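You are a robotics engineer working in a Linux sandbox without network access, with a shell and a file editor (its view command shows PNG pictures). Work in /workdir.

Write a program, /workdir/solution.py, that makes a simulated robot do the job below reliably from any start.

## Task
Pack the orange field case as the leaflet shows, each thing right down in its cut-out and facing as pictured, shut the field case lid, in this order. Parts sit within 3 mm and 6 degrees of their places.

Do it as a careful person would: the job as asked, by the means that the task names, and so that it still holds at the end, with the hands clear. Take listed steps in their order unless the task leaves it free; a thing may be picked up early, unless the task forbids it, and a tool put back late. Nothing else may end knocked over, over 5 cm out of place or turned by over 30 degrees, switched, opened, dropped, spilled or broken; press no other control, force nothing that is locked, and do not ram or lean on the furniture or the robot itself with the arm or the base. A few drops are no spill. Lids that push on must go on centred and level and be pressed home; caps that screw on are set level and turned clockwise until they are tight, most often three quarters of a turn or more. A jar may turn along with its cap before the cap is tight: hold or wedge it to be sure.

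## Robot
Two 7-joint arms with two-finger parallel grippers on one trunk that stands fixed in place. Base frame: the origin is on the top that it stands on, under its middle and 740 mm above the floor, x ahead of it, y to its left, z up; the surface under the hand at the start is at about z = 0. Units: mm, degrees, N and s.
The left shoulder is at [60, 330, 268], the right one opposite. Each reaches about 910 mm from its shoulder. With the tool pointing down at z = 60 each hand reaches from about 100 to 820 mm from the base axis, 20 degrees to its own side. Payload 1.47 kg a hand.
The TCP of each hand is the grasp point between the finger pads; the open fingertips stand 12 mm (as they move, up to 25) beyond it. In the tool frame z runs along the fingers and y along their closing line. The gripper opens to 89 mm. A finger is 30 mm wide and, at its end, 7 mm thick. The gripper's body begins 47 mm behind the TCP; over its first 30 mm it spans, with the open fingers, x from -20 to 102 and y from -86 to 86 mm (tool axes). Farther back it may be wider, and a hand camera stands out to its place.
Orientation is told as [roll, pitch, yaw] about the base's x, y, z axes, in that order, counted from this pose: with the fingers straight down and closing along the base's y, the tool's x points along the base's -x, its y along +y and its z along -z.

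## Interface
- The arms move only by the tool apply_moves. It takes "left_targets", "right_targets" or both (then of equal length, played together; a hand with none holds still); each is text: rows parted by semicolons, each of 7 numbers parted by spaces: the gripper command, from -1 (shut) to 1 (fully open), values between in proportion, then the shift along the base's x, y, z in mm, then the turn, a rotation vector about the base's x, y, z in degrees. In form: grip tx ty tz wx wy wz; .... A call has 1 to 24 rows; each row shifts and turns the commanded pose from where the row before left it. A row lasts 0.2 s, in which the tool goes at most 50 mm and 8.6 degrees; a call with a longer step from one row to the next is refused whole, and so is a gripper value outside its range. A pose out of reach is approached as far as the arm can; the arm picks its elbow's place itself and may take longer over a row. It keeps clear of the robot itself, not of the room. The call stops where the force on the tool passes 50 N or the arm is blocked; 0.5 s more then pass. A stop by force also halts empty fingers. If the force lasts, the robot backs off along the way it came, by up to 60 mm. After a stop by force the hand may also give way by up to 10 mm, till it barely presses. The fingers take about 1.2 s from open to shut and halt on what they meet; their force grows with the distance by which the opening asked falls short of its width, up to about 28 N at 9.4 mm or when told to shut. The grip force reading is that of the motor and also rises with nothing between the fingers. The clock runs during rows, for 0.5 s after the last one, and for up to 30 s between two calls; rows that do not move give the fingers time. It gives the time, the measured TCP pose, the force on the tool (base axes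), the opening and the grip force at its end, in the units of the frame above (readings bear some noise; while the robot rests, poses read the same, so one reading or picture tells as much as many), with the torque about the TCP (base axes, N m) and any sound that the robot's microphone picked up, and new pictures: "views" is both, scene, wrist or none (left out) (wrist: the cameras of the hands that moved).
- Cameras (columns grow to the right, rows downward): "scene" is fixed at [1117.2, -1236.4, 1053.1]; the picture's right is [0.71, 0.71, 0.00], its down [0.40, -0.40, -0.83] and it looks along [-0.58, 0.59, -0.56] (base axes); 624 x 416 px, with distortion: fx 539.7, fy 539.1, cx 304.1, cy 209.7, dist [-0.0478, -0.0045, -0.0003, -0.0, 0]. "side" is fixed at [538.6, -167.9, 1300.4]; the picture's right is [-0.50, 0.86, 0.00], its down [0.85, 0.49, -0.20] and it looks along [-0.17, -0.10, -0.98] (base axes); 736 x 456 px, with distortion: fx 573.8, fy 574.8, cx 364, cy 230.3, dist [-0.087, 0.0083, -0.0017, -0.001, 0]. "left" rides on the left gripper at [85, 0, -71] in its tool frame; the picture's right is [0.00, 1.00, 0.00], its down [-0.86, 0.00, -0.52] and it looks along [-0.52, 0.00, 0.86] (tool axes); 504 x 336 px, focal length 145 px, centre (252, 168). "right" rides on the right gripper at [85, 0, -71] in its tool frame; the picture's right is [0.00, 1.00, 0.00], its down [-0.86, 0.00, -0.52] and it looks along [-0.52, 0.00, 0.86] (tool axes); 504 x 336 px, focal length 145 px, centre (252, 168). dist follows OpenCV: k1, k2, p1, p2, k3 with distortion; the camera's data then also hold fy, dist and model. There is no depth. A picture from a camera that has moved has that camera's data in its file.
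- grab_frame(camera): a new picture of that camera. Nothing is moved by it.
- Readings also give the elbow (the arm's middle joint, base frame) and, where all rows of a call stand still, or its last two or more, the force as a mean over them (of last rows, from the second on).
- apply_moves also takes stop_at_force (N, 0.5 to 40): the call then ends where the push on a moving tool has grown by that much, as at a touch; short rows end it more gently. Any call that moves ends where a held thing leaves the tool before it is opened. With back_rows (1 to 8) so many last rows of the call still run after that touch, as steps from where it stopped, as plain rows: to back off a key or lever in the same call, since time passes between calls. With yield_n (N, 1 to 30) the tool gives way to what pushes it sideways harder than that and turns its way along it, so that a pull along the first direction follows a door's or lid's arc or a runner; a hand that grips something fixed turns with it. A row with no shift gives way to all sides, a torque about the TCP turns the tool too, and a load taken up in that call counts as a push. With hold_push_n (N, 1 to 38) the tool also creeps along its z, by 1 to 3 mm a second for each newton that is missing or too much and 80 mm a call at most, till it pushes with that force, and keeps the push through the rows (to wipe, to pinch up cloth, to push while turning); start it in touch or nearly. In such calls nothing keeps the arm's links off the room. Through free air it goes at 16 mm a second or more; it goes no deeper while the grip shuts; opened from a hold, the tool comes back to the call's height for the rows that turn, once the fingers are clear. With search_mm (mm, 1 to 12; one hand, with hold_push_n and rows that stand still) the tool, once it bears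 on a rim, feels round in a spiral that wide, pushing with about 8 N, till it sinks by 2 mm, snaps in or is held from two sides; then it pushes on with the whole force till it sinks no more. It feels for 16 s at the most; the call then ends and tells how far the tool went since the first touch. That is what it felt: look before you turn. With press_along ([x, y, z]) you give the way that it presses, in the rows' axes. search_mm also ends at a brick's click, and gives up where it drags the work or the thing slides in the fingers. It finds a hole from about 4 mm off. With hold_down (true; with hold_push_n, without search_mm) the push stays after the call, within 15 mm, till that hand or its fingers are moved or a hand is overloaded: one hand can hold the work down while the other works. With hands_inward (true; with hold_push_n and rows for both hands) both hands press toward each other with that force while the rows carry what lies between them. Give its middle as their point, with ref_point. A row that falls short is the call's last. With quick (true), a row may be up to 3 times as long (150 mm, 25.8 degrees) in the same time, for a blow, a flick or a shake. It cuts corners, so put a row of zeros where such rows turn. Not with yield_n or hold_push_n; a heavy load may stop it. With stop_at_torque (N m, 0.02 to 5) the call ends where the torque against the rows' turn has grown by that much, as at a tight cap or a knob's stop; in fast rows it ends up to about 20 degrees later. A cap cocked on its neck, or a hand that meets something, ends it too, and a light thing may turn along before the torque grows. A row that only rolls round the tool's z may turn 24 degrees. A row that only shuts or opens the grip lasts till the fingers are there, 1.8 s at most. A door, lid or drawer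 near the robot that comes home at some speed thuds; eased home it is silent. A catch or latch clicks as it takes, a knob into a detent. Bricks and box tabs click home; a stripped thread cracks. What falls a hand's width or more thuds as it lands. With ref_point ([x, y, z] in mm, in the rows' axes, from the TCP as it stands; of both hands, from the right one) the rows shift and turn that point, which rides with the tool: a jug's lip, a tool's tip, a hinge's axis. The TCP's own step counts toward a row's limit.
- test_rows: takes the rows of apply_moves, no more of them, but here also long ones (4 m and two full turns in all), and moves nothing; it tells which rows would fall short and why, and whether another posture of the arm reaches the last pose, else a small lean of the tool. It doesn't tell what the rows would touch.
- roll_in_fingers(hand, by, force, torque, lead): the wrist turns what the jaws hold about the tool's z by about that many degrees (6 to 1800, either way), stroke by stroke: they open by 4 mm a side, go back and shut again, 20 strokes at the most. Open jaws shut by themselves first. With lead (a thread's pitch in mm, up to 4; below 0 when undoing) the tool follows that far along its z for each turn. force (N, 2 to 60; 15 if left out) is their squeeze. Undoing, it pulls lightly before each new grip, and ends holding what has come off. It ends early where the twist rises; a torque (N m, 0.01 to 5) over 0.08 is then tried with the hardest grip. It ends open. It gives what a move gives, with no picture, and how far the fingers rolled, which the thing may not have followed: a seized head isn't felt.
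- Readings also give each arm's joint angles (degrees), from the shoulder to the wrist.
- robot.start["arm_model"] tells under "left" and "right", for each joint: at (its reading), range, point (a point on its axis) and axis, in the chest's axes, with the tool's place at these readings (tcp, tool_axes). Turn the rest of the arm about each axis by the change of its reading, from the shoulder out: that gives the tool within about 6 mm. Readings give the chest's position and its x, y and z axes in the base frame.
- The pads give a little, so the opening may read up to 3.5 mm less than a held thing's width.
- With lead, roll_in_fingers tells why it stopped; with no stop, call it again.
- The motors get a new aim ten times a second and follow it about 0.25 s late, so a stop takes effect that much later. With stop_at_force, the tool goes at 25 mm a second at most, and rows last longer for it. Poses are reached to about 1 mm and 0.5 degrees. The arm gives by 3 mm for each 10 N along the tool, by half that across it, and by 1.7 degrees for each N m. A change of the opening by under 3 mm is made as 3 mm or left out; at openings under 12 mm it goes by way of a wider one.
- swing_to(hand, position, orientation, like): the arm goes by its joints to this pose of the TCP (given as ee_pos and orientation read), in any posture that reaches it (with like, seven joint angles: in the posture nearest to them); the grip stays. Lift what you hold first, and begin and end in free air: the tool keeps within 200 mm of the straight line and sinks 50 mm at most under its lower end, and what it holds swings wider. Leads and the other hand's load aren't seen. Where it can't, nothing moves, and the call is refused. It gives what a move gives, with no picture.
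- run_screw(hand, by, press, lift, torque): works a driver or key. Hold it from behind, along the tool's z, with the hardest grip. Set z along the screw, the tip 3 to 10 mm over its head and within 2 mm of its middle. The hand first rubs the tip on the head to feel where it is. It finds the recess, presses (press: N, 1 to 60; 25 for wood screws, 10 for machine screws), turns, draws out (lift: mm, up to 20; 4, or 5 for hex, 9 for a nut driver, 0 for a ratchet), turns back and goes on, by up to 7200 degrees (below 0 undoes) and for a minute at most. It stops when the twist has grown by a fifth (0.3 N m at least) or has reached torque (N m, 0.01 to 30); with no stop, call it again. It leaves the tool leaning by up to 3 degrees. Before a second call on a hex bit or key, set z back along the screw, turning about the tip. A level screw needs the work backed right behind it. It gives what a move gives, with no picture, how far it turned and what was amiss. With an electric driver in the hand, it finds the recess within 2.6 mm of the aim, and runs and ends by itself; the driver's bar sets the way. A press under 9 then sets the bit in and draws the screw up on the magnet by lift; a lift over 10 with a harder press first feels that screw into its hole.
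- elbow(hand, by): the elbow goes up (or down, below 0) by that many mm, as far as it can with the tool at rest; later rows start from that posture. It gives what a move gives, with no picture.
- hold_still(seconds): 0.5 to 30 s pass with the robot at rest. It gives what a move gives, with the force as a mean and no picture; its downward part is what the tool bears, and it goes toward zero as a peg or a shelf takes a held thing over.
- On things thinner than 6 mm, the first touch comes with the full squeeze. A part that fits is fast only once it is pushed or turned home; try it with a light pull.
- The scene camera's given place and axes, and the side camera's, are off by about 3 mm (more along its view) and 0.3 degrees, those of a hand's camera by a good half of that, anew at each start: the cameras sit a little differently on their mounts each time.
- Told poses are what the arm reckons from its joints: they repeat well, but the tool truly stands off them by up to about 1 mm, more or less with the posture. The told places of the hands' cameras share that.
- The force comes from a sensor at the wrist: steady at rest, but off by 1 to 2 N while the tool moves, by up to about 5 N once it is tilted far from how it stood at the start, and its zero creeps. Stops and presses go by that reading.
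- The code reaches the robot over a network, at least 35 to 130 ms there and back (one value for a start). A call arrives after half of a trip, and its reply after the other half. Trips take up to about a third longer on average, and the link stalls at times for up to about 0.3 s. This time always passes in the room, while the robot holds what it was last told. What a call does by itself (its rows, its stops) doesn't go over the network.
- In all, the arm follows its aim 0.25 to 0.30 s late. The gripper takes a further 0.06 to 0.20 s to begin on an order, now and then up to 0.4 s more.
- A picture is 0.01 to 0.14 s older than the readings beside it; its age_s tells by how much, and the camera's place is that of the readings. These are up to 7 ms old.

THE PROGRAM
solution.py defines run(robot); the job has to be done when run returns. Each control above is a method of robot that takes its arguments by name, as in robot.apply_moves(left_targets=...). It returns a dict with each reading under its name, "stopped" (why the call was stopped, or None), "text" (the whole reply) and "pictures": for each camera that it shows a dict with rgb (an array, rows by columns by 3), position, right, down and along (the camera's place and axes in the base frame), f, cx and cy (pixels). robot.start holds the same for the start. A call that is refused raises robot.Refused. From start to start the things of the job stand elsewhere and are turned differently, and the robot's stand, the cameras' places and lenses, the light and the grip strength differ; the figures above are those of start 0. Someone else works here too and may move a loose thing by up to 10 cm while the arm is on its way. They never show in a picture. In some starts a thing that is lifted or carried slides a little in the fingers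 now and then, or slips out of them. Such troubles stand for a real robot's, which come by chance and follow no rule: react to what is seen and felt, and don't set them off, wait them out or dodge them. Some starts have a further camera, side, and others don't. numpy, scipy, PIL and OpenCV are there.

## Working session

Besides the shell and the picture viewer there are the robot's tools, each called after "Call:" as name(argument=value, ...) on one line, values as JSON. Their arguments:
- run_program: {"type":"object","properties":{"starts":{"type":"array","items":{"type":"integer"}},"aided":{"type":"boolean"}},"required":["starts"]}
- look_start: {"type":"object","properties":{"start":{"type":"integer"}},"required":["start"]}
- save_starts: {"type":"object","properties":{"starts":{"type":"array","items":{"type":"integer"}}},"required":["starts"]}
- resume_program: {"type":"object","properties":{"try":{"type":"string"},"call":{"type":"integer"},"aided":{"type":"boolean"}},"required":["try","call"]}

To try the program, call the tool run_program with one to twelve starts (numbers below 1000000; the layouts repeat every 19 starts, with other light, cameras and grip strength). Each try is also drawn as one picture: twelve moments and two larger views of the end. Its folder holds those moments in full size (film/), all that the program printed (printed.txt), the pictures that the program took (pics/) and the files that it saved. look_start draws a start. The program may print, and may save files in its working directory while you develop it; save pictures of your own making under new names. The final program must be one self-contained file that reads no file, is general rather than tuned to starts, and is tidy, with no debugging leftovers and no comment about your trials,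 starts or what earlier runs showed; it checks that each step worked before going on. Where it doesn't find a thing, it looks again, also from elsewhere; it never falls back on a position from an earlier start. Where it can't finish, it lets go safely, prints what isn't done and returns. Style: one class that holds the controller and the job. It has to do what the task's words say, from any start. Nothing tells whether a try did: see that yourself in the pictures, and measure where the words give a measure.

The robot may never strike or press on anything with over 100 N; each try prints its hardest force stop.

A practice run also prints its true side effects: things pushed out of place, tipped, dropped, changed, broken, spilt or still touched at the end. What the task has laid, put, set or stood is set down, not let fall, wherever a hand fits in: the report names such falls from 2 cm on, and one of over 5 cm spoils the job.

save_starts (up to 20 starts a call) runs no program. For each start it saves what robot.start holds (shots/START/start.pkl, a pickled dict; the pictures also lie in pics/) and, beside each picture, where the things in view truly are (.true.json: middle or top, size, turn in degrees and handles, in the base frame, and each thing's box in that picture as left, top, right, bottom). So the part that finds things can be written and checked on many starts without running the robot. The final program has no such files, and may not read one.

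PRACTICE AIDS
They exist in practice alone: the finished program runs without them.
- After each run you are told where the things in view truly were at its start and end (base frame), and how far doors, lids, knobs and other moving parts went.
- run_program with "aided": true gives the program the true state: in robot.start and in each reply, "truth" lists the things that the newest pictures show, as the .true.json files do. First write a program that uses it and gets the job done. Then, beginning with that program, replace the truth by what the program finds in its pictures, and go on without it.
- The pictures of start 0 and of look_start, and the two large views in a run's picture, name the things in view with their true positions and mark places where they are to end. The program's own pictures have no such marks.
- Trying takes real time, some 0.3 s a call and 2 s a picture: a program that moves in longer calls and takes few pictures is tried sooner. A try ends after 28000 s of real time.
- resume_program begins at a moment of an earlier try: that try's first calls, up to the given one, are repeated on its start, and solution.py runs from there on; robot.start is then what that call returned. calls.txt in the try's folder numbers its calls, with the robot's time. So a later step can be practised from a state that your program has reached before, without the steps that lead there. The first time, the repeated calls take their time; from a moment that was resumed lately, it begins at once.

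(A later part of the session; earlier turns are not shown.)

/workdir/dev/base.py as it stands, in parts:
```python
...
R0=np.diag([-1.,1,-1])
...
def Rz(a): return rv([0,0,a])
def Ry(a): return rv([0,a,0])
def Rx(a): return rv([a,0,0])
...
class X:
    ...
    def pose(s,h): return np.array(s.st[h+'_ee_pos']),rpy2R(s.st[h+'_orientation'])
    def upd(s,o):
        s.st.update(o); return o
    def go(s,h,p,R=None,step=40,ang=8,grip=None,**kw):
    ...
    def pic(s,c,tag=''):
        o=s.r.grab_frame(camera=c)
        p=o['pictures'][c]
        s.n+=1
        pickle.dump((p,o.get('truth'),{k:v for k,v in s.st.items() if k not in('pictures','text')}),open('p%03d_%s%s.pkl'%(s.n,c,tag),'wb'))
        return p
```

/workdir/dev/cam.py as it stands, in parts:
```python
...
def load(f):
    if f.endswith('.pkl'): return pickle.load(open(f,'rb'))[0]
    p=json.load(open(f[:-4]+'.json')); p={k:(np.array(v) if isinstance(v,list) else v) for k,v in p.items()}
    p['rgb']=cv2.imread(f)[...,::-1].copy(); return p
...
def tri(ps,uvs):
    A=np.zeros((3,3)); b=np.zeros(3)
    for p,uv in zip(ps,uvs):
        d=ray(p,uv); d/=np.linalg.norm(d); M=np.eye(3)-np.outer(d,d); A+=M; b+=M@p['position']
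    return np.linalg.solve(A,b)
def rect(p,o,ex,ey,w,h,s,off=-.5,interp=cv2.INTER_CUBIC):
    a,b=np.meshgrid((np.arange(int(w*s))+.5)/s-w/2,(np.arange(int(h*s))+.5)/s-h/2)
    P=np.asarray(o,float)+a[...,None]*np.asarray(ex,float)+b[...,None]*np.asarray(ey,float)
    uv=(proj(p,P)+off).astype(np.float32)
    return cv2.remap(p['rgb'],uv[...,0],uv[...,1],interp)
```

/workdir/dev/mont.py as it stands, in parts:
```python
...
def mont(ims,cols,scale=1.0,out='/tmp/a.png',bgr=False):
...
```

View /tmp/a.png

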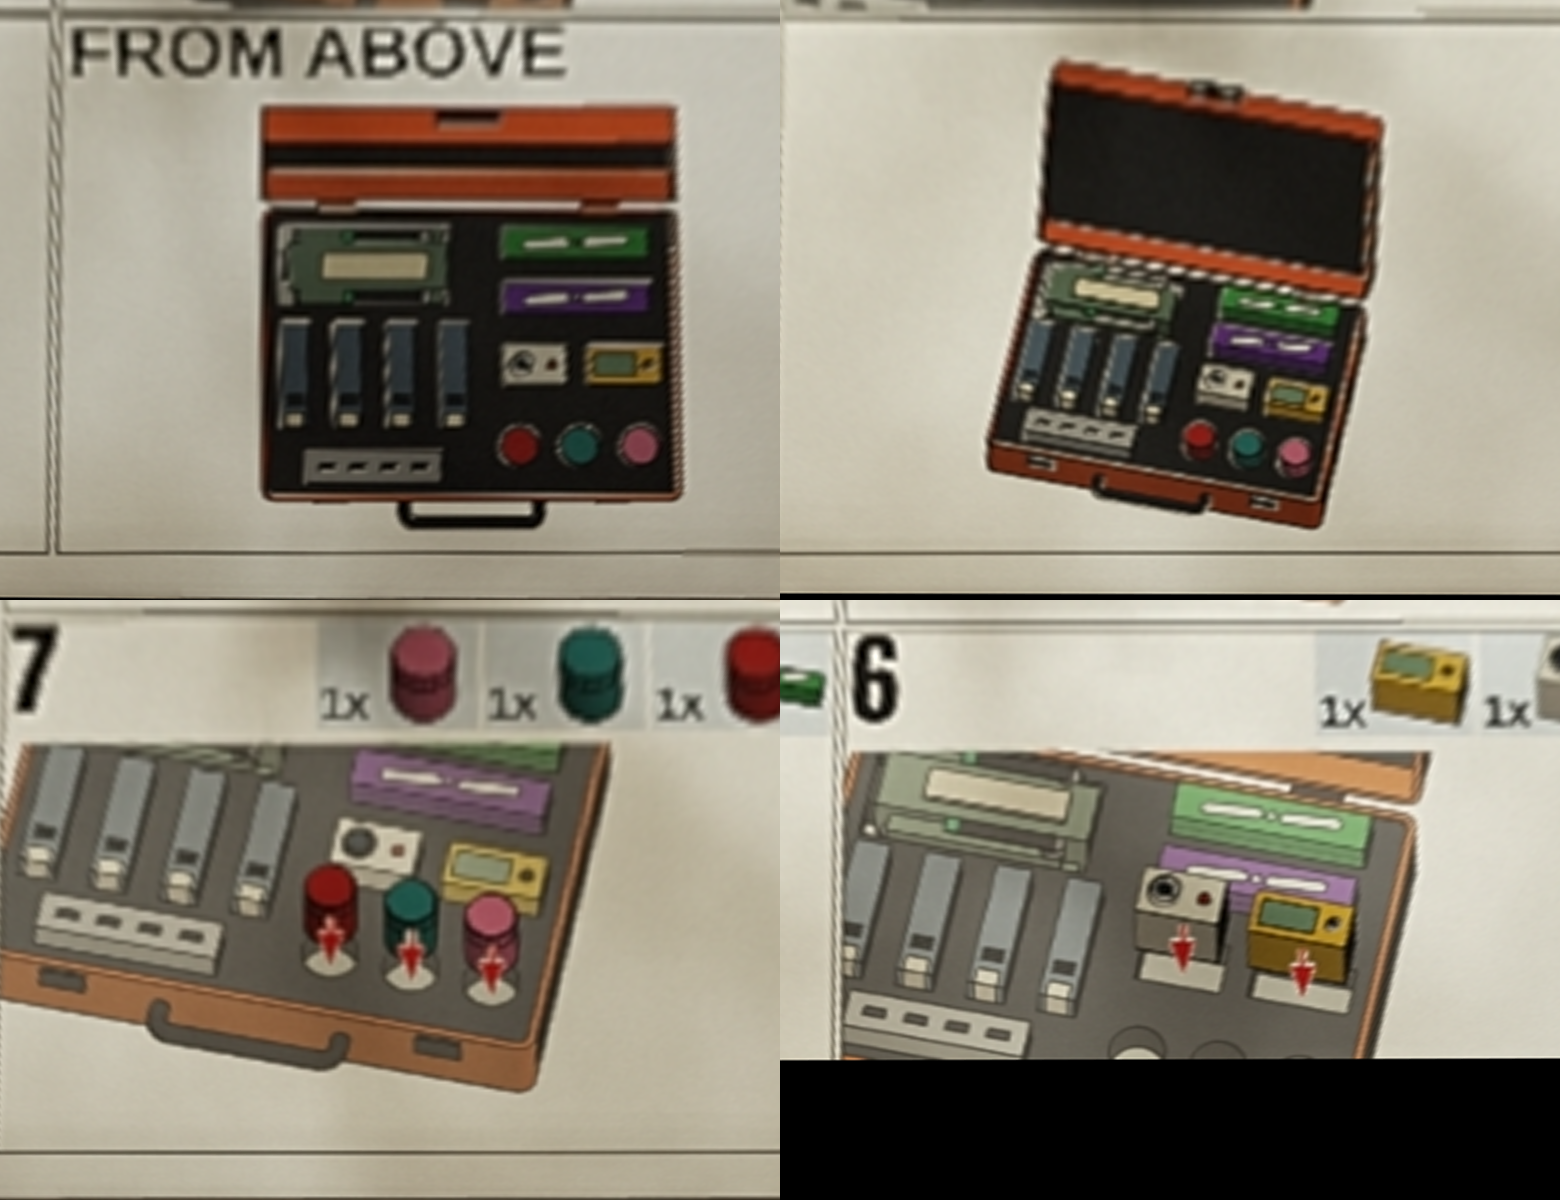

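```bash
cd /workdir/dev; python3 -c "
from cam import *; from mont import *
import glob
b=np.array([218,-616,0.]); fr=np.array([.993,.119,0]); lg=np.array([-.119,.993,0])
a=np.radians(28.5)
up=-fr*np.sin(a)+[0,0,np.cos(a)]
D='../runs/004_start3/'
L=lambda t: load(glob.glob(D+'p*_right_'+t+'.pkl')[0])
ims=[rect(L('290_0'),b+up*225,lg,-up,140,90,4.5),rect(L('290_100'),b+up*225+lg*135,lg,-up,140,90,4.5),rect(L('140_-135'),b+up*138-lg*135,lg,-up,140,90,4.5),rect(L('230_0'),b+up*145,lg,-up,140,90,4.5)]
mont(ims,2)
mont([load(D+'p%03d_right.pkl'%i)['rgb'][:230] for i in range(13,19)],2,1.6,'/tmp/b.png')
"
```

```text
(no output)
```

View /tmp/a.png

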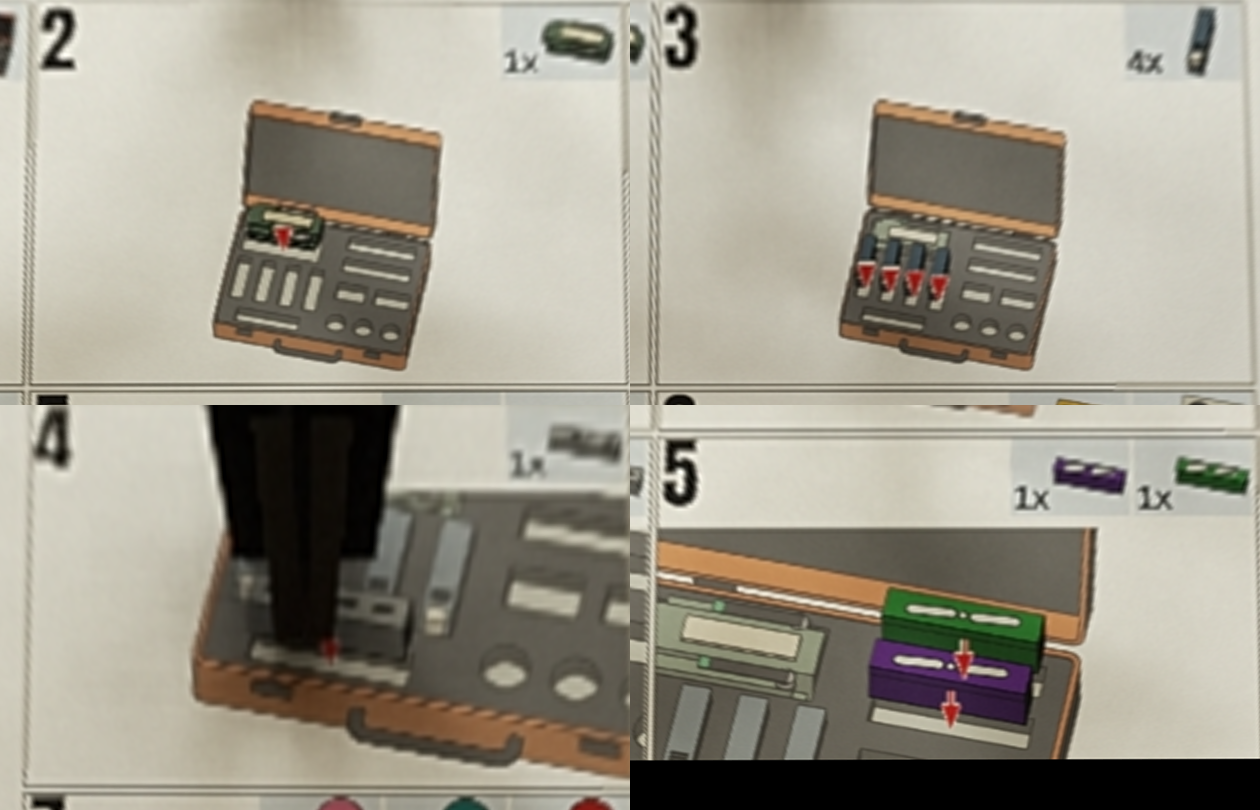

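View /tmp/b.png

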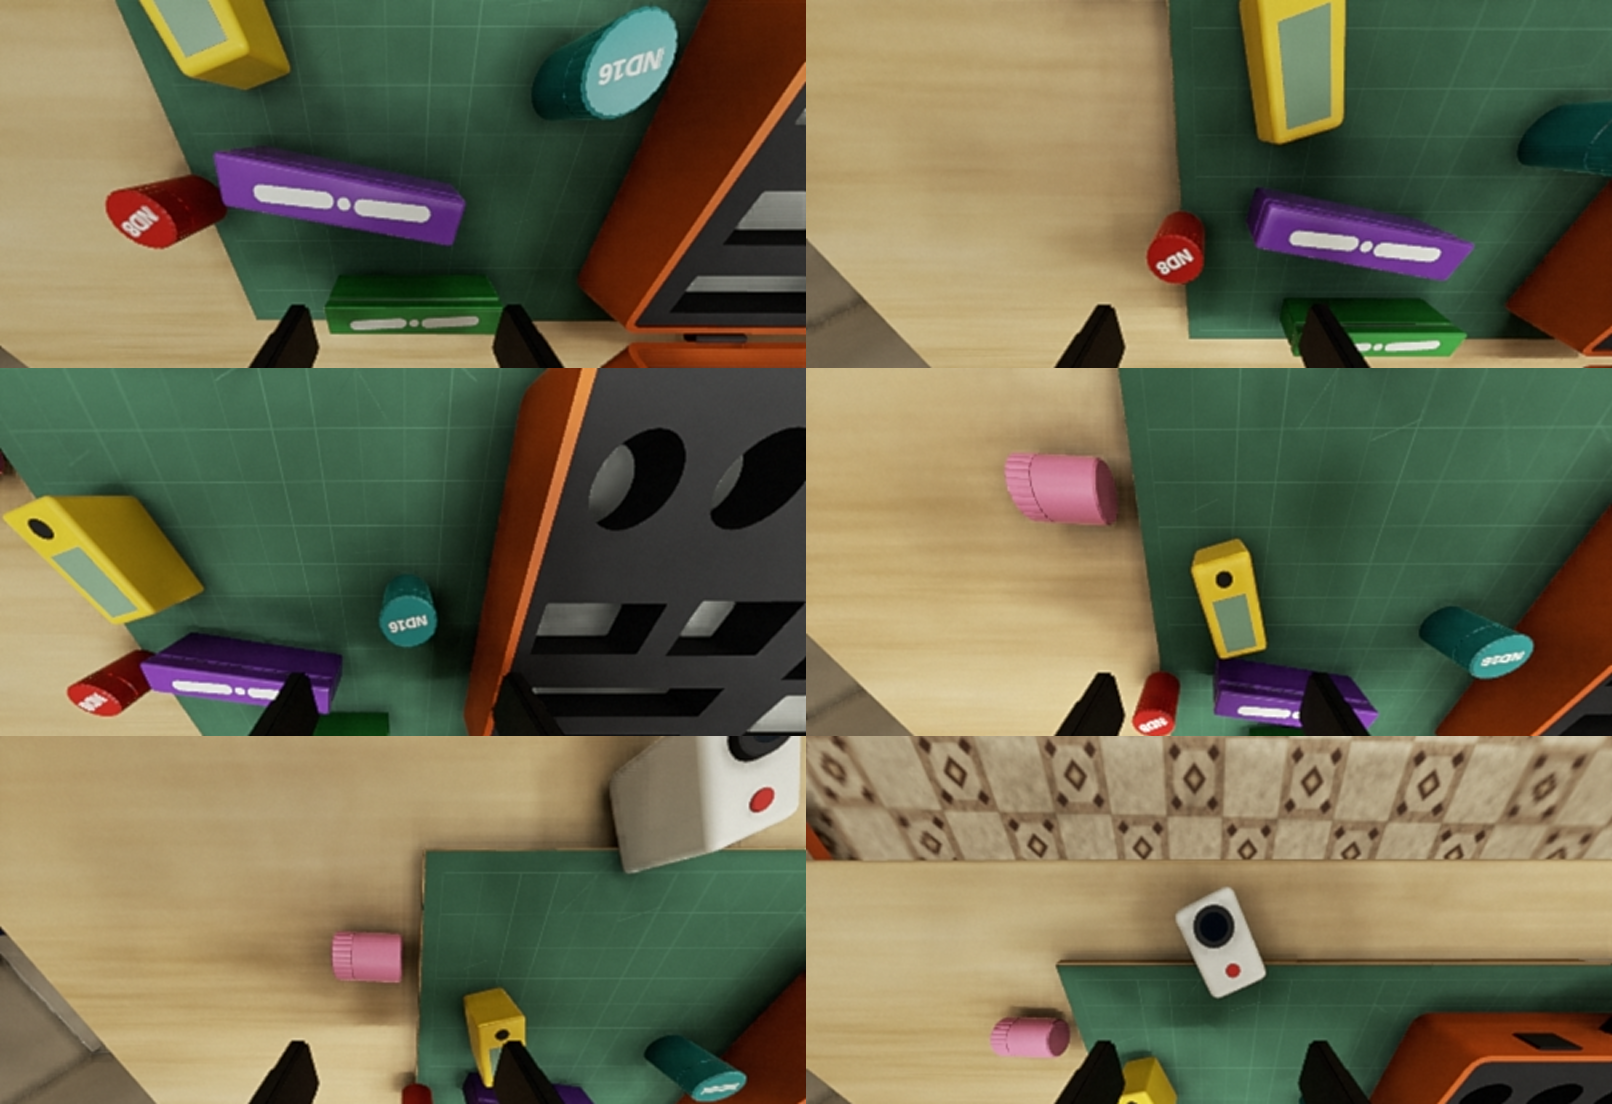

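```bash
cd /workdir/dev; python3 -c "
from cam import *; from mont import *
a=load('../runs/003_start3/pics/018_right.png'); b=load('../runs/003_start3/pics/020_right.png'); c=load('../runs/004_start3/p015_right.pkl')
def g(p,z,o=(480,-250),w=270,h=100): 
    r=cv2.cvtColor(rect(p,[*o,z],[0,1,0],[1,0,0],w,h,2),cv2.COLOR_RGB2GRAY).astype(np.float32); r=np.log(r+10); return cv2.GaussianBlur(r,(0,0),1.5)-cv2.GaussianBlur(r,(0,0),6)
for z in range(24,56,2):
    A,B=g(a,z),g(b,z); A2,C=g(b,z,(485,-150),60,90),g(c,z,(485,-150),60,90)
    print(z,round(np.corrcoef(A.ravel(),B.ravel())[0,1],3),round(np.corrcoef(A2.ravel(),C.ravel())[0,1],3))
"
```

```text
24 0.663 0.089
26 0.692 -0.019
28 0.715 -0.154
30 0.721 -0.252
32 0.704 -0.294
34 0.679 -0.267
36 0.648 -0.205
38 0.607 -0.105
40 0.576 0.01
42 0.539 0.056
44 0.533 0.106
46 0.545 0.038
48 0.559 0.052
50 0.567 0.154
52 0.545 0.152
54 0.5 0.058
```

```bash
cd /workdir/dev; python3 -c "
from cam import *; from mont import *
a=load('../runs/003_start3/pics/018_right.png'); b=load('../runs/003_start3/pics/020_right.png'); c=load('../runs/004_start3/p015_right.pkl')
s=1.7
# hub slot corners, pack slot corners, camera slot corners
for ua,ub in [((460,1297),(1334,1307)),((602,1297),(1560,1307)),((586,1332),(1528,1359)),((458,1332),(1332,1359)),((431,1357),(1289,1393)),((604,1357),(1560,1392)),((266,1393),(1054,1441)),((205,1276),(935,1273)),((654,1276),(1651,1273)),((585,1297),(1530,1307))]:
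    print(tri([a,b],[(np.array(ua)-[0,1142])/s,(np.array(ub)-[857,1142])/s]).round(1))
def grid(im,o,w,h,s):
    im=(255*(im/255.)**.6).astype(np.uint8).copy()
    for y in range(-400,-90,10):
        u=int((y-o[1]+w/2)*s); cv2.line(im,(u,0),(u,8 if y%50 else 20),(0,255,255),1)
        if y%50==0: cv2.putText(im,str(y),(u+2,30),0,.4,(0,255,255))
    for x in range(300,600,10):
        v=int((x-o[0]+h/2)*s); cv2.line(im,(0,v),(8 if x%50 else 20,v),(0,255,255),1)
        if x%50==0: cv2.putText(im,str(x),(22,v),0,.4,(0,255,255))
    return im
o=[432,-250,38]
mont([grid(rect(p,o,[0,1,0],[1,0,0],330,280,2.5),o,330,280,2.5) for p in (a,b)],2)
"
```

```text
[ 513.9 -274.    42.1]
[ 514.4 -369.7   51.8]
[ 492.6 -364.6   54.7]
[ 492.8 -272.8   54.9]
[ 474.  -253.2   51. ]
[ 478.3 -378.4   63.3]
[ 447.9 -122.1   57.5]
[ 527.3 -105.3   49.8]
[ 526.7 -400.    51.3]
[ 514.2 -360.4   47.8]
```

View /tmp/a.png

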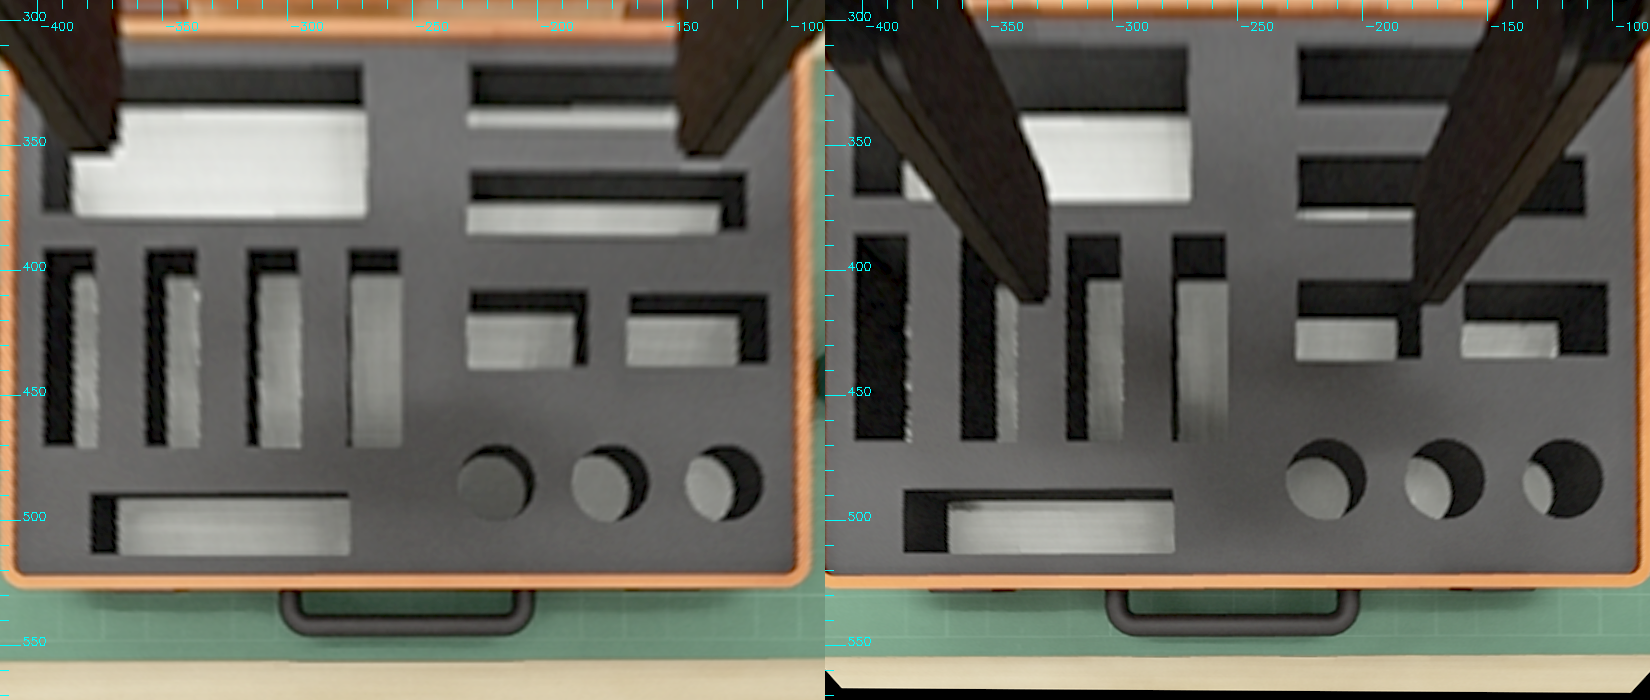

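```bash
cd /workdir; cat dev/base.py > solution.py; cat >> solution.py <<'E'
def run(robot):
    x=X(robot)
    x.go('left',[330,330,400])
    h='right'
    x.go(h,[470,-400,350],Rz(90)@R0)
    x.go(h,[470,-250,300],Rz(180)@R0); x.pic(h,'_case')
    for p,yaw,t in [([400,-250,200],180,0),([400,-320,110],180,20),([400,-180,110],180,20),([380,-320,90],180,0),([380,-180,90],180,0),([380,-250,100],180,0),
                    ([430,-150,110],90,0),([430,-250,110],90,0),([450,-200,180],90,0),([500,-250,150],30,0),([560,-250,150],30,0),([470,-250,150],120,0),
                    ([430,-250,150],200,0),([430,-350,110],270,0),([430,-250,110],270,0),([450,-300,180],270,0),([500,-250,150],330,0),([560,-250,150],330,0)]:
        R=Rz(yaw)@Ry(t)@R0
        p0,Ra=x.pose(h)
        x.go(h,p,R); x.pic(h,'_case')
    x.go(h,[500,-350,150],Rz(270)@R0)
    x.go(h,[420,-500,100],Rz(270)@R0)
    for p,yaw in [([325,-610,80],270),([325,-570,80],270),([325,-530,70],270),([330,-525,70],180),([370,-525,70],180),([290,-525,80],180),([370,-525,80],130)]:
        x.go(h,p,Rz(yaw)@R0); x.pic(h,'_drone')
    x.go(h,[450,-500,250],Rz(90)@R0)
    x.go(h,[450,-100,200],Rz(90)@R0)
    x.go('left',[450,300,300],Rz(90)@R0)
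    x.go('left',[450,150,200],Rx(-90)@Rz(90)@R0)
    x.go('left',[450,30,200],Rx(-90)@Rz(90)@R0)
    for g in (1,.4,-.3,-1):
        x.g[h]=g
        o=x.upd(robot.apply_moves(right_targets='%g 0 0 0 0 0 0'%g)); print(g,o['right_gripper_width'])
        x.pic('left','_grip'); x.pic(h,'_self')
    x.go('left',[450,70,200],Rx(-90)@Rz(90)@R0)
    x.go(h,[450,-100,200],Rz(180)@R0); x.pic('left','_gripside')
E
```

```text
(no output)
```

Call:
run_program(starts=[2])

```text
start 2: the program ran to its end; ended at 82 s after 76 calls; force stops 0; side effects: none; picture: runs/005_start2/film.png
truly, at the start (base frame, mm): folded travel drone middle [325.0, -525.0, 28.0], turned 90.0 degrees; spare flight pack middle [425.0, -605.0, 27.0], turned 90.0 degrees; spare flight pack middle [425.0, -553.0, 27.0], turned 90.0 degrees; spare flight pack middle [425.0, -501.0, 27.0], turned 90.0 degrees; spare flight pack middle [425.0, -449.0, 27.0], turned 90.0 degrees; green propeller box middle [315.0, 15.0, 28.0], turned 90.0 degrees; purple propeller box middle [370.0, 15.0, 28.0], turned 90.0 degrees; white action camera middle [494.0, -51.0, 30.0], turned 161.0 degrees; yellow cell checker middle [455.0, 82.0, 27.0], turned -8.0 degrees; red filter pot middle [417.0, -44.0, 28.0], turned 150.0 degrees; teal filter pot middle [244.0, 104.0, 14.0], turned -90.0 degrees; pink filter pot middle [531.0, 124.0, 28.0], turned 50.0 degrees; silver charging hub middle [587.0, -505.0, 11.0], turned -87.0 degrees; field case lid middle [268.0, -250.0, 156.0], turned to 102.0 degrees (shut 0.0, open 102.0); orange field case middle [432.0, -250.0, 31.0], turned 90.0 degrees; green kit board middle [420.0, -250.0, 5.0], turned 90.0 degrees
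truly, at the end (base frame, mm): folded travel drone middle [325.0, -525.0, 28.0], turned 90.0 degrees; spare flight pack middle [425.0, -605.0, 27.0], turned 90.0 degrees; spare flight pack middle [425.0, -553.0, 27.0], turned 90.0 degrees; spare flight pack middle [425.0, -501.0, 27.0], turned 90.0 degrees; spare flight pack middle [425.0, -449.0, 27.0], turned 90.0 degrees; green propeller box middle [315.0, 15.0, 28.0], turned 90.0 degrees; purple propeller box middle [370.0, 15.0, 28.0], turned 90.0 degrees; white action camera middle [494.0, -51.0, 30.0], turned 161.0 degrees; yellow cell checker middle [455.0, 82.0, 27.0], turned -8.0 degrees; red filter pot middle [417.0, -44.0, 28.0], turned 150.0 degrees; teal filter pot middle [244.0, 104.0, 14.0], turned -90.0 degrees; pink filter pot middle [531.0, 124.0, 28.0], turned 50.0 degrees; silver charging hub middle [587.0, -505.0, 11.0], turned -87.0 degrees; field case lid middle [268.0, -250.0, 156.0], turned to 102.0 degrees (shut 0.0, open 102.0); orange field case middle [432.0, -250.0, 31.0], turned 90.0 degrees; green kit board middle [420.0, -250.0, 5.0], turned 90.0 degrees
truly, parts that move: field case lid turns from 0 (shut) to 102 (open) degrees: 102 at the start, 102 to 102 on the way, 102 at the end
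 go [ 450 -300  180] err [0.7 0.6 0.1] [-0.1  0.1 -0.2] J [-89.9, 52.3, 108.3, 133.2, -50.6, 76.4, -45.2] F [-0.1, 0.3, -0.2]
right go [ 500 -250  150] err [ 0.9  0.1 -1.1] [ 0.4 -0.   0.4] J [-69.8, 60.6, 97.8, 123.7, -61.0, 79.6, -97.0] F [-0.2, 0.2, 0.1]
right go [ 560 -250  150] err [-0.6  0.1 -0.2] [-0.   0.1 -0.1] J [-59.7, 60.9, 91.6, 110.7, -62.0, 81.6, -100.5] F [-0.2, 0.1, -0.1]
right go [ 500 -350  150] err [-0.1  0.4  0.6] [-0.4 -0.2 -0.2] J [-85.1, 53.4, 97.1, 125.9, -56.3, 74.4, -51.5] F [0.1, 0.4, 0.1]
right go [ 420 -500  100] err [-0.1 -0.3 -0.7] [0.  0.1 0. ] J [-112.8, 60.8, 95.7, 136.2, -65.2, 73.1, -68.9] F [0.0, -0.1, 0.1]
right go [ 325 -610   80] err [0.3 0.  0.8] [ 0.2 -0.   0. ] J [-134.9, 65.7, 94.6, 139.0, -70.1, 74.8, -87.7] F [0.3, -0.1, -0.2]
right go [ 325 -570   80] err [-0.5 -0.3  0. ] [ 0.   0.1 -0.1] J [-136.0, 64.9, 96.9, 144.7, -69.6, 73.6, -82.7] F [0.2, -0.3, 0.3]
right go [ 325 -530   70] err [ 0.7 -0.2 -0.3] [ 0.   0.2 -0.1] J [-135.1, 65.1, 97.2, 149.7, -70.9, 72.4, -76.7] F [0.0, 0.0, 0.2]
right go [ 330 -525   70] err [ 0.7  0.  -0.6] [-0.3  0.2  0.3] J [-135.8, 51.6, 97.2, 150.6, -63.7, 60.7, 10.0] F [0.2, 0.0, 0.1]
right go [ 370 -525   70] err [-0.1 -0.6  0.1] [ 0.1 -0.  -0.2] J [-125.2, 49.8, 92.4, 144.3, -62.0, 59.6, 12.4] F [0.1, 0.0, 0.2]
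right go [ 290 -525   80] err [-0.4  0.5  0.2] [ 0.1 -0.2 -0.1] J [-149.4, 55.2, 104.5, 156.6, -62.4, 63.5, 5.3] F [0.1, 0.0, 0.1]
right go [ 370 -525   80] err [ 0.3 -0.8  0. ] [-0.3  0.2  0.1] J [-127.9, 38.8, 94.6, 145.3, -52.5, 52.4, 56.3] F [0.2, -0.2, 0.2]
right go [ 450 -500  250] err [-0.5 -0.2 -0.3] [ 0.1 -0.3  0.2] J [-127.0, 28.2, 113.8, 122.3, -26.9, 71.7, 88.3] F [-0.1, 0.2, 0.2]
right go [ 450 -100  200] err [0.  0.7 0.3] [0.  0.2 0. ] J [-101.8, 1.8, 132.7, 123.1, -1.5, 58.4, 121.8] F [0.1, 0.0, 0.1]
left go [450 300 300] err [0.4 1.1 0.7] [0.1 0.2 0.2] J [18.8, -17.3, -12.7, 122.2, -3.9, 75.0, -82.1] F [0.1, -0.1, -0.2]
left go [450 150 200] err [ 0.2  0.4 -0.2] [-0.  -0.1  0.2] J [21.0, 19.4, -33.1, 135.6, 85.4, 104.1, -153.8] F [2.7, 1.0, -2.3]
left go [450  30 200] err [-0.6 -0.3  0.2] [-0.1 -0.2 -0. ] J [33.2, 17.7, -25.7, 136.6, 101.2, 92.8, -152.0] F [3.2, 1.4, -2.6]
1 88.8
0.4 62.0
-0.3 30.8
-1 0.0
left go [450  70 200] err [-0.3 -0.3  0.5] [-0.1 -0.1  0.1] J [29.4, 17.4, -28.3, 137.4, 95.9, 96.3, -152.5] F [2.8, 1.4, -2.7]
right go [ 450 -100  200] err [ 0.1 -0.1 -0.4] [0.1 0.1 0.2] J [-91.1, 2.6, 122.2, 123.3, -2.4, 58.1, 32.2] F [0.0, 0.4, 0.1]
```

```bash
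cd /workdir/dev; cut -c1-170 ../runs/005_start2/printed.txt | head -22; python3 -c "
from cam import *; from mont import *
import glob
D='../runs/005_start2/'
mont([load(f)['rgb'][:240,60:444] for f in sorted(glob.glob(D+'*drone.pkl'))][:6],3,1.5)
mont([load(f)['rgb'][:200,100:404] for f in sorted(glob.glob(D+'*grip*.pkl'))]+[load(f)['rgb'][136:,100:404] for f in sorted(glob.glob(D+'*self*.pkl'))],3,1.7,'/tmp/b.png')
"
```

```text
left go [330 330 400] err [ 0.3 -1.2  0. ] [0. 0. 0.] J [36.1, -41.8, -20.5, 120.7, -13.7, 99.0, -161.6] F [0.2, -0.2, 0.1]
right go [ 470 -400  350] err [0.5 0.1 0. ] [-0.2  0.1 -0. ] J [-55.0, -15.9, 38.8, 109.3, 9.8, 83.4, 71.6] F [-0.1, -0.2, -0.1]
right go [ 470 -250  300] err [0.9 0.  0.1] [ 0.1  0.1 -0.1] J [-34.0, -15.7, 39.8, 117.2, 10.4, 75.3, 2.2] F [0.0, -0.1, 0.1]
right go [ 400 -250  200] err [ 0.  -0.5 -0.1] [0.  0.  0.1] J [-27.3, -27.4, 37.2, 142.5, 18.5, 61.2, -2.6] F [0.4, -0.2, 0.2]
right go [ 400 -320  110] err [-0.3 -0.1 -0.1] [-0.1  0.2 -0.1] J [-20.7, -25.9, 31.1, 168.3, 34.2, 17.2, -21.1] F [0.2, -0.3, -0.1]
right go [ 400 -180  110] err [ 0.1  0.8 -0.4] [ 0.  -0.3  0.2] J [-22.7, -25.1, 58.3, 161.2, 31.8, 18.0, 6.9] F [0.2, 0.0, -0.1]
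right go [ 380 -320   90] err [0.  0.8 0.4] [-0.2  0.2  0.1] J [-34.2, -18.0, 38.6, 157.1, 17.6, 38.7, -11.1] F [0.0, 0.1, 0.1]
right go [ 380 -180   90] err [-0.1 -2.   0.2] [ 0.2 -0.1  0. ] J [-28.7, -14.0, 55.2, 151.2, 19.0, 38.2, 10.6] F [0.4, 0.1, -0.1]
right go [ 380 -250  100] err [ 0.8  1.  -0.6] [ 0.2 -0.1  0. ] J [-28.6, -19.1, 44.7, 154.7, 20.9, 40.8, -1.6] F [0.0, 0.4, 0.1]
right go [ 430 -150  110] err [ 0.  -0.9  0.4] [ 0.   0.3 -0.2] J [-63.6, -15.0, 89.0, 137.8, 21.7, 44.9, 99.7] F [0.0, 0.1, 0.0]
right go [ 430 -250  110] err [0.2 0.6 0.2] [-0.  -0.1 -0.1] J [-55.7, -16.5, 68.5, 144.6, 22.4, 43.8, 85.4] F [-0.1, 0.4, 0.1]
right go [ 450 -200  180] err [-0.7  0.2  0.2] [-0.1 -0.1  0. ] J [-51.7, -20.7, 66.4, 133.0, 22.5, 57.6, 90.7] F [-0.1, 0.0, 0.0]
right go [ 500 -250  150] err [ 0.7 -0.8 -0.4] [0.2 0.2 0.2] J [-86.9, -23.8, 92.5, 127.2, 29.5, 55.7, 137.9] F [-0.3, 0.3, -0.1]
right go [ 560 -250  150] err [-0.8  0.8 -0.2] [ 0.1 -0.3 -0.2] J [-107.2, -30.6, 108.3, 114.3, 34.0, 59.8, 135.5] F [0.1, 0.1, -0.1]
right go [ 470 -250  150] err [ 0.7 -0.8  0.4] [-0.  -0.4  0.3] J [-93.8, 14.2, 106.5, 134.6, -17.8, 50.6, 84.4] F [0.0, 0.2, -0.1]
right go [ 430 -250  150] err [-0.3  0.6  0.1] [-0.1 -0.   0.1] J [-92.0, 36.6, 109.1, 140.1, -40.4, 60.6, 23.8] F [0.1, 0.1, 0.1]
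right go [ 430 -350  110] err [-0.4 -0.4 -0.7] [ 0.3  0.1 -0.2] J [-98.1, 56.0, 100.2, 141.9, -60.2, 69.4, -48.5] F [0.0, 0.0, -0.1]
right go [ 430 -250  110] err [-0.9 -0.4  0.4] [-0.4 -0.   0.1] J [-82.2, 50.2, 99.3, 140.8, -56.9, 65.7, -35.6] F [0.0, -0.1, 0.1]
right go [ 450 -300  180] err [0.7 0.6 0.1] [-0.1  0.1 -0.2] J [-89.9, 52.3, 108.3, 133.2, -50.6, 76.4, -45.2] F [-0.1, 0.3, -0.2]
right go [ 500 -250  150] err [ 0.9  0.1 -1.1] [ 0.4 -0.   0.4] J [-69.8, 60.6, 97.8, 123.7, -61.0, 79.6, -97.0] F [-0.2, 0.2, 0.1]
right go [ 560 -250  150] err [-0.6  0.1 -0.2] [-0.   0.1 -0.1] J [-59.7, 60.9, 91.6, 110.7, -62.0, 81.6, -100.5] F [-0.2, 0.1, -0.1]
right go [ 500 -350  150] err [-0.1  0.4  0.6] [-0.4 -0.2 -0.2] J [-85.1, 53.4, 97.1, 125.9, -56.3, 74.4, -51.5] F [0.1, 0.4, 0.1]
```

View /tmp/a.png

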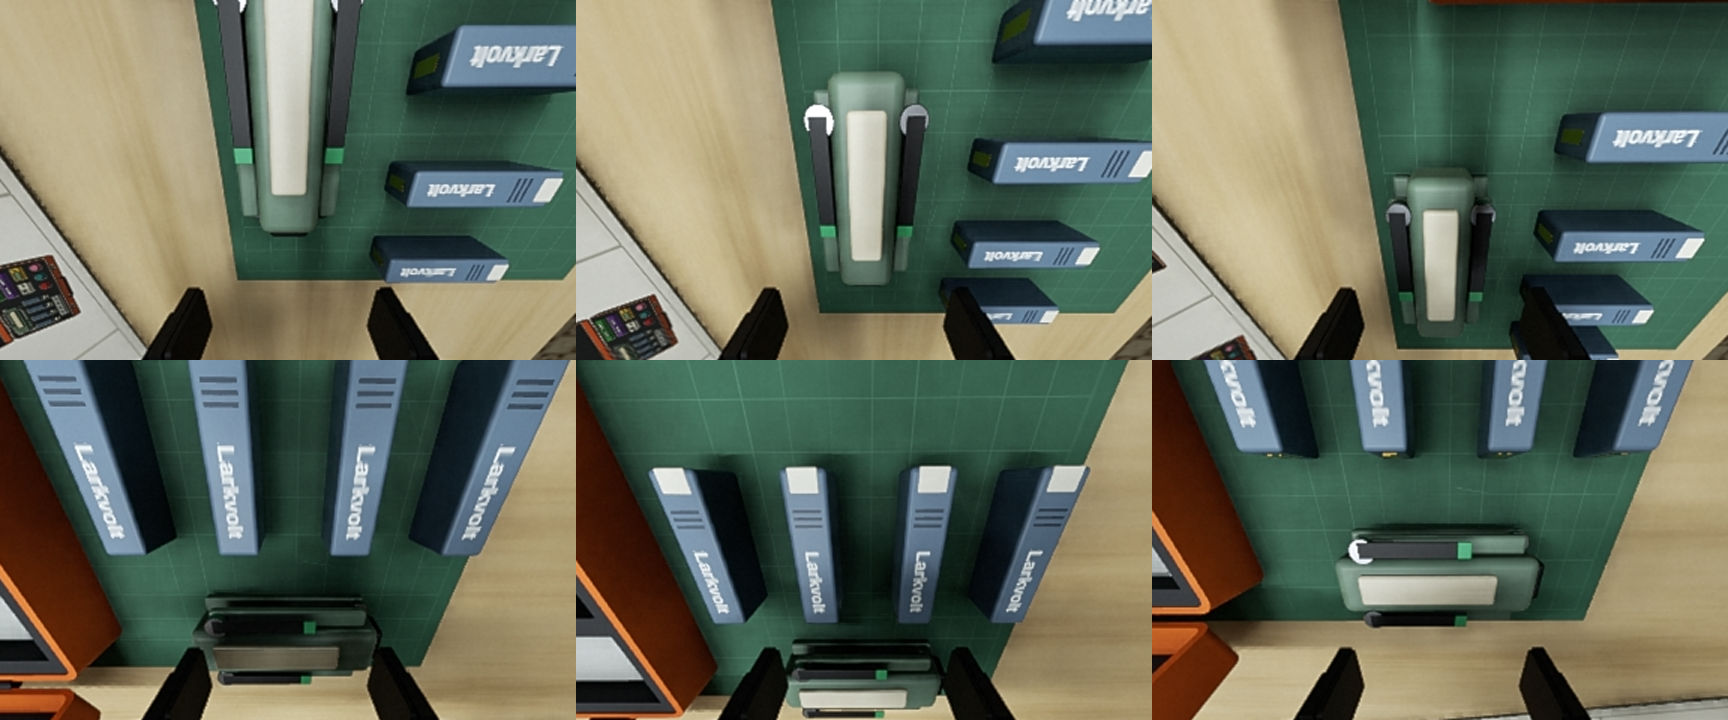

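View /tmp/b.png

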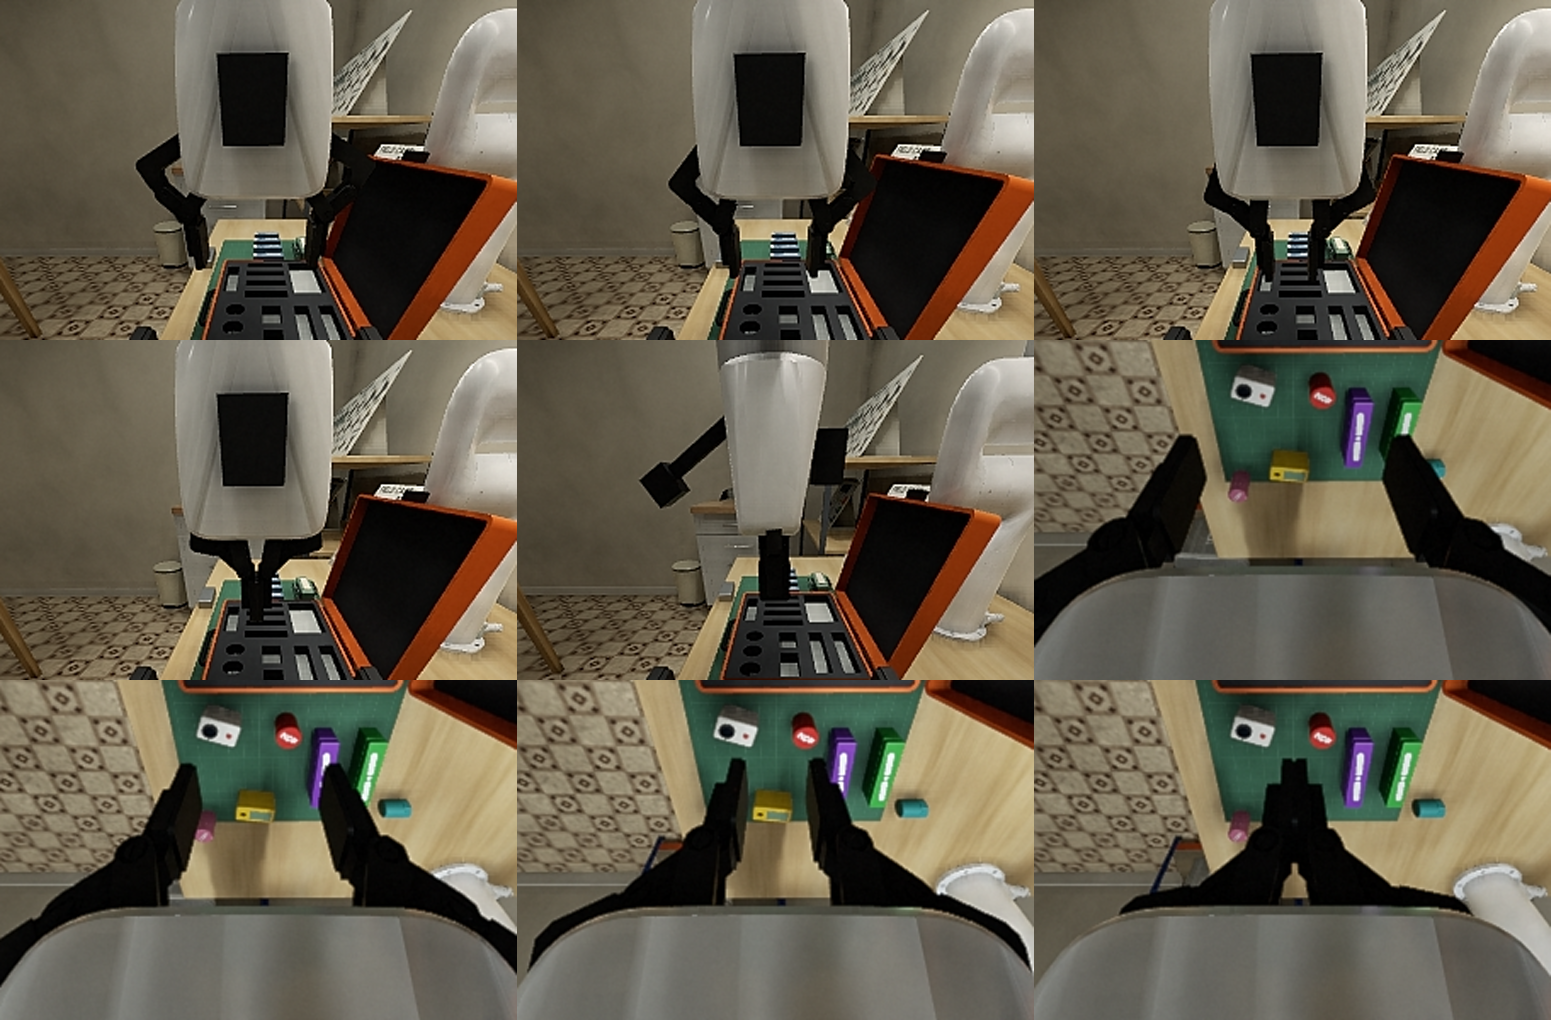

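```bash
cd /workdir/dev; cat >> cam.py <<'E'
def gridrect(p,o,ex,ey,w,h,s,gam=.6,step=10,col=(0,255,255)):
    im=rect(p,o,ex,ey,w,h,s); im=(255*(im/255.)**gam).astype(np.uint8).copy(); ov=im.copy()
    for a in range(-int(w/2/step)*step,int(w/2)+1,step):
        u=int((a+w/2)*s); cv2.line(ov,(u,0),(u,9999),col,1)
        if a%(2*step)==0: cv2.putText(im,str(a),(u+2,12),0,.38,(255,0,0)); cv2.putText(ov,str(a),(u+2,12),0,.38,(255,0,0))
    for a in range(-int(h/2/step)*step,int(h/2)+1,step):
        v=int((a+h/2)*s); cv2.line(ov,(0,v),(9999,v),col,1)
        if a%(2*step)==0: cv2.putText(im,str(a),(2,v-2),0,.38,(255,0,0)); cv2.putText(ov,str(a),(2,v-2),0,.38,(255,0,0))
    return cv2.addWeighted(im,.75,ov,.25,0)
E
python3 -c "
from cam import *; from mont import *
import glob
D='../runs/005_start2/'
fs=sorted(glob.glob(D+'*grip*.pkl'))
mont([gridrect(load(f),[450,-100,250],[1,0,0],[0,0,-1],200 ,170,2.6) for f in fs],3)
"
```

```text
(no output)
```

View /tmp/a.png

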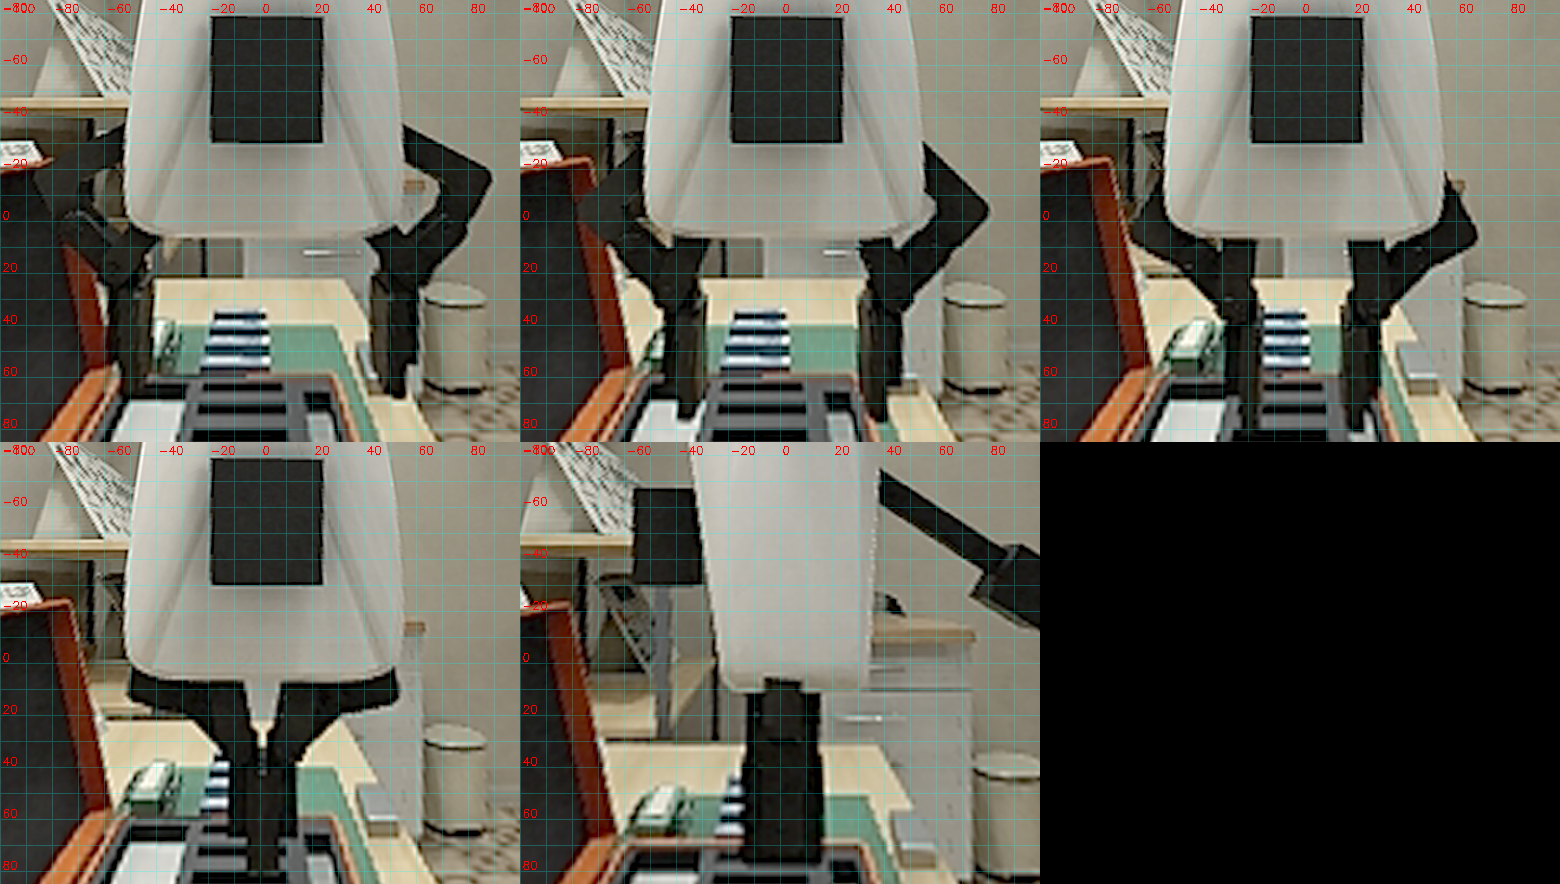

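```bash
cd /workdir/dev; python3 -c "
from cam import *; from mont import *
import glob
D='../runs/005_start2/'
fs=sorted(glob.glob(D+'*case.pkl'))
print(len(fs))
mont([gridrect(load(fs[i]),[420,-250,51],[0,1,0],[1,0,0],320 ,230,2.6) for i in (0,9)],2)
"
```

```text
19
```

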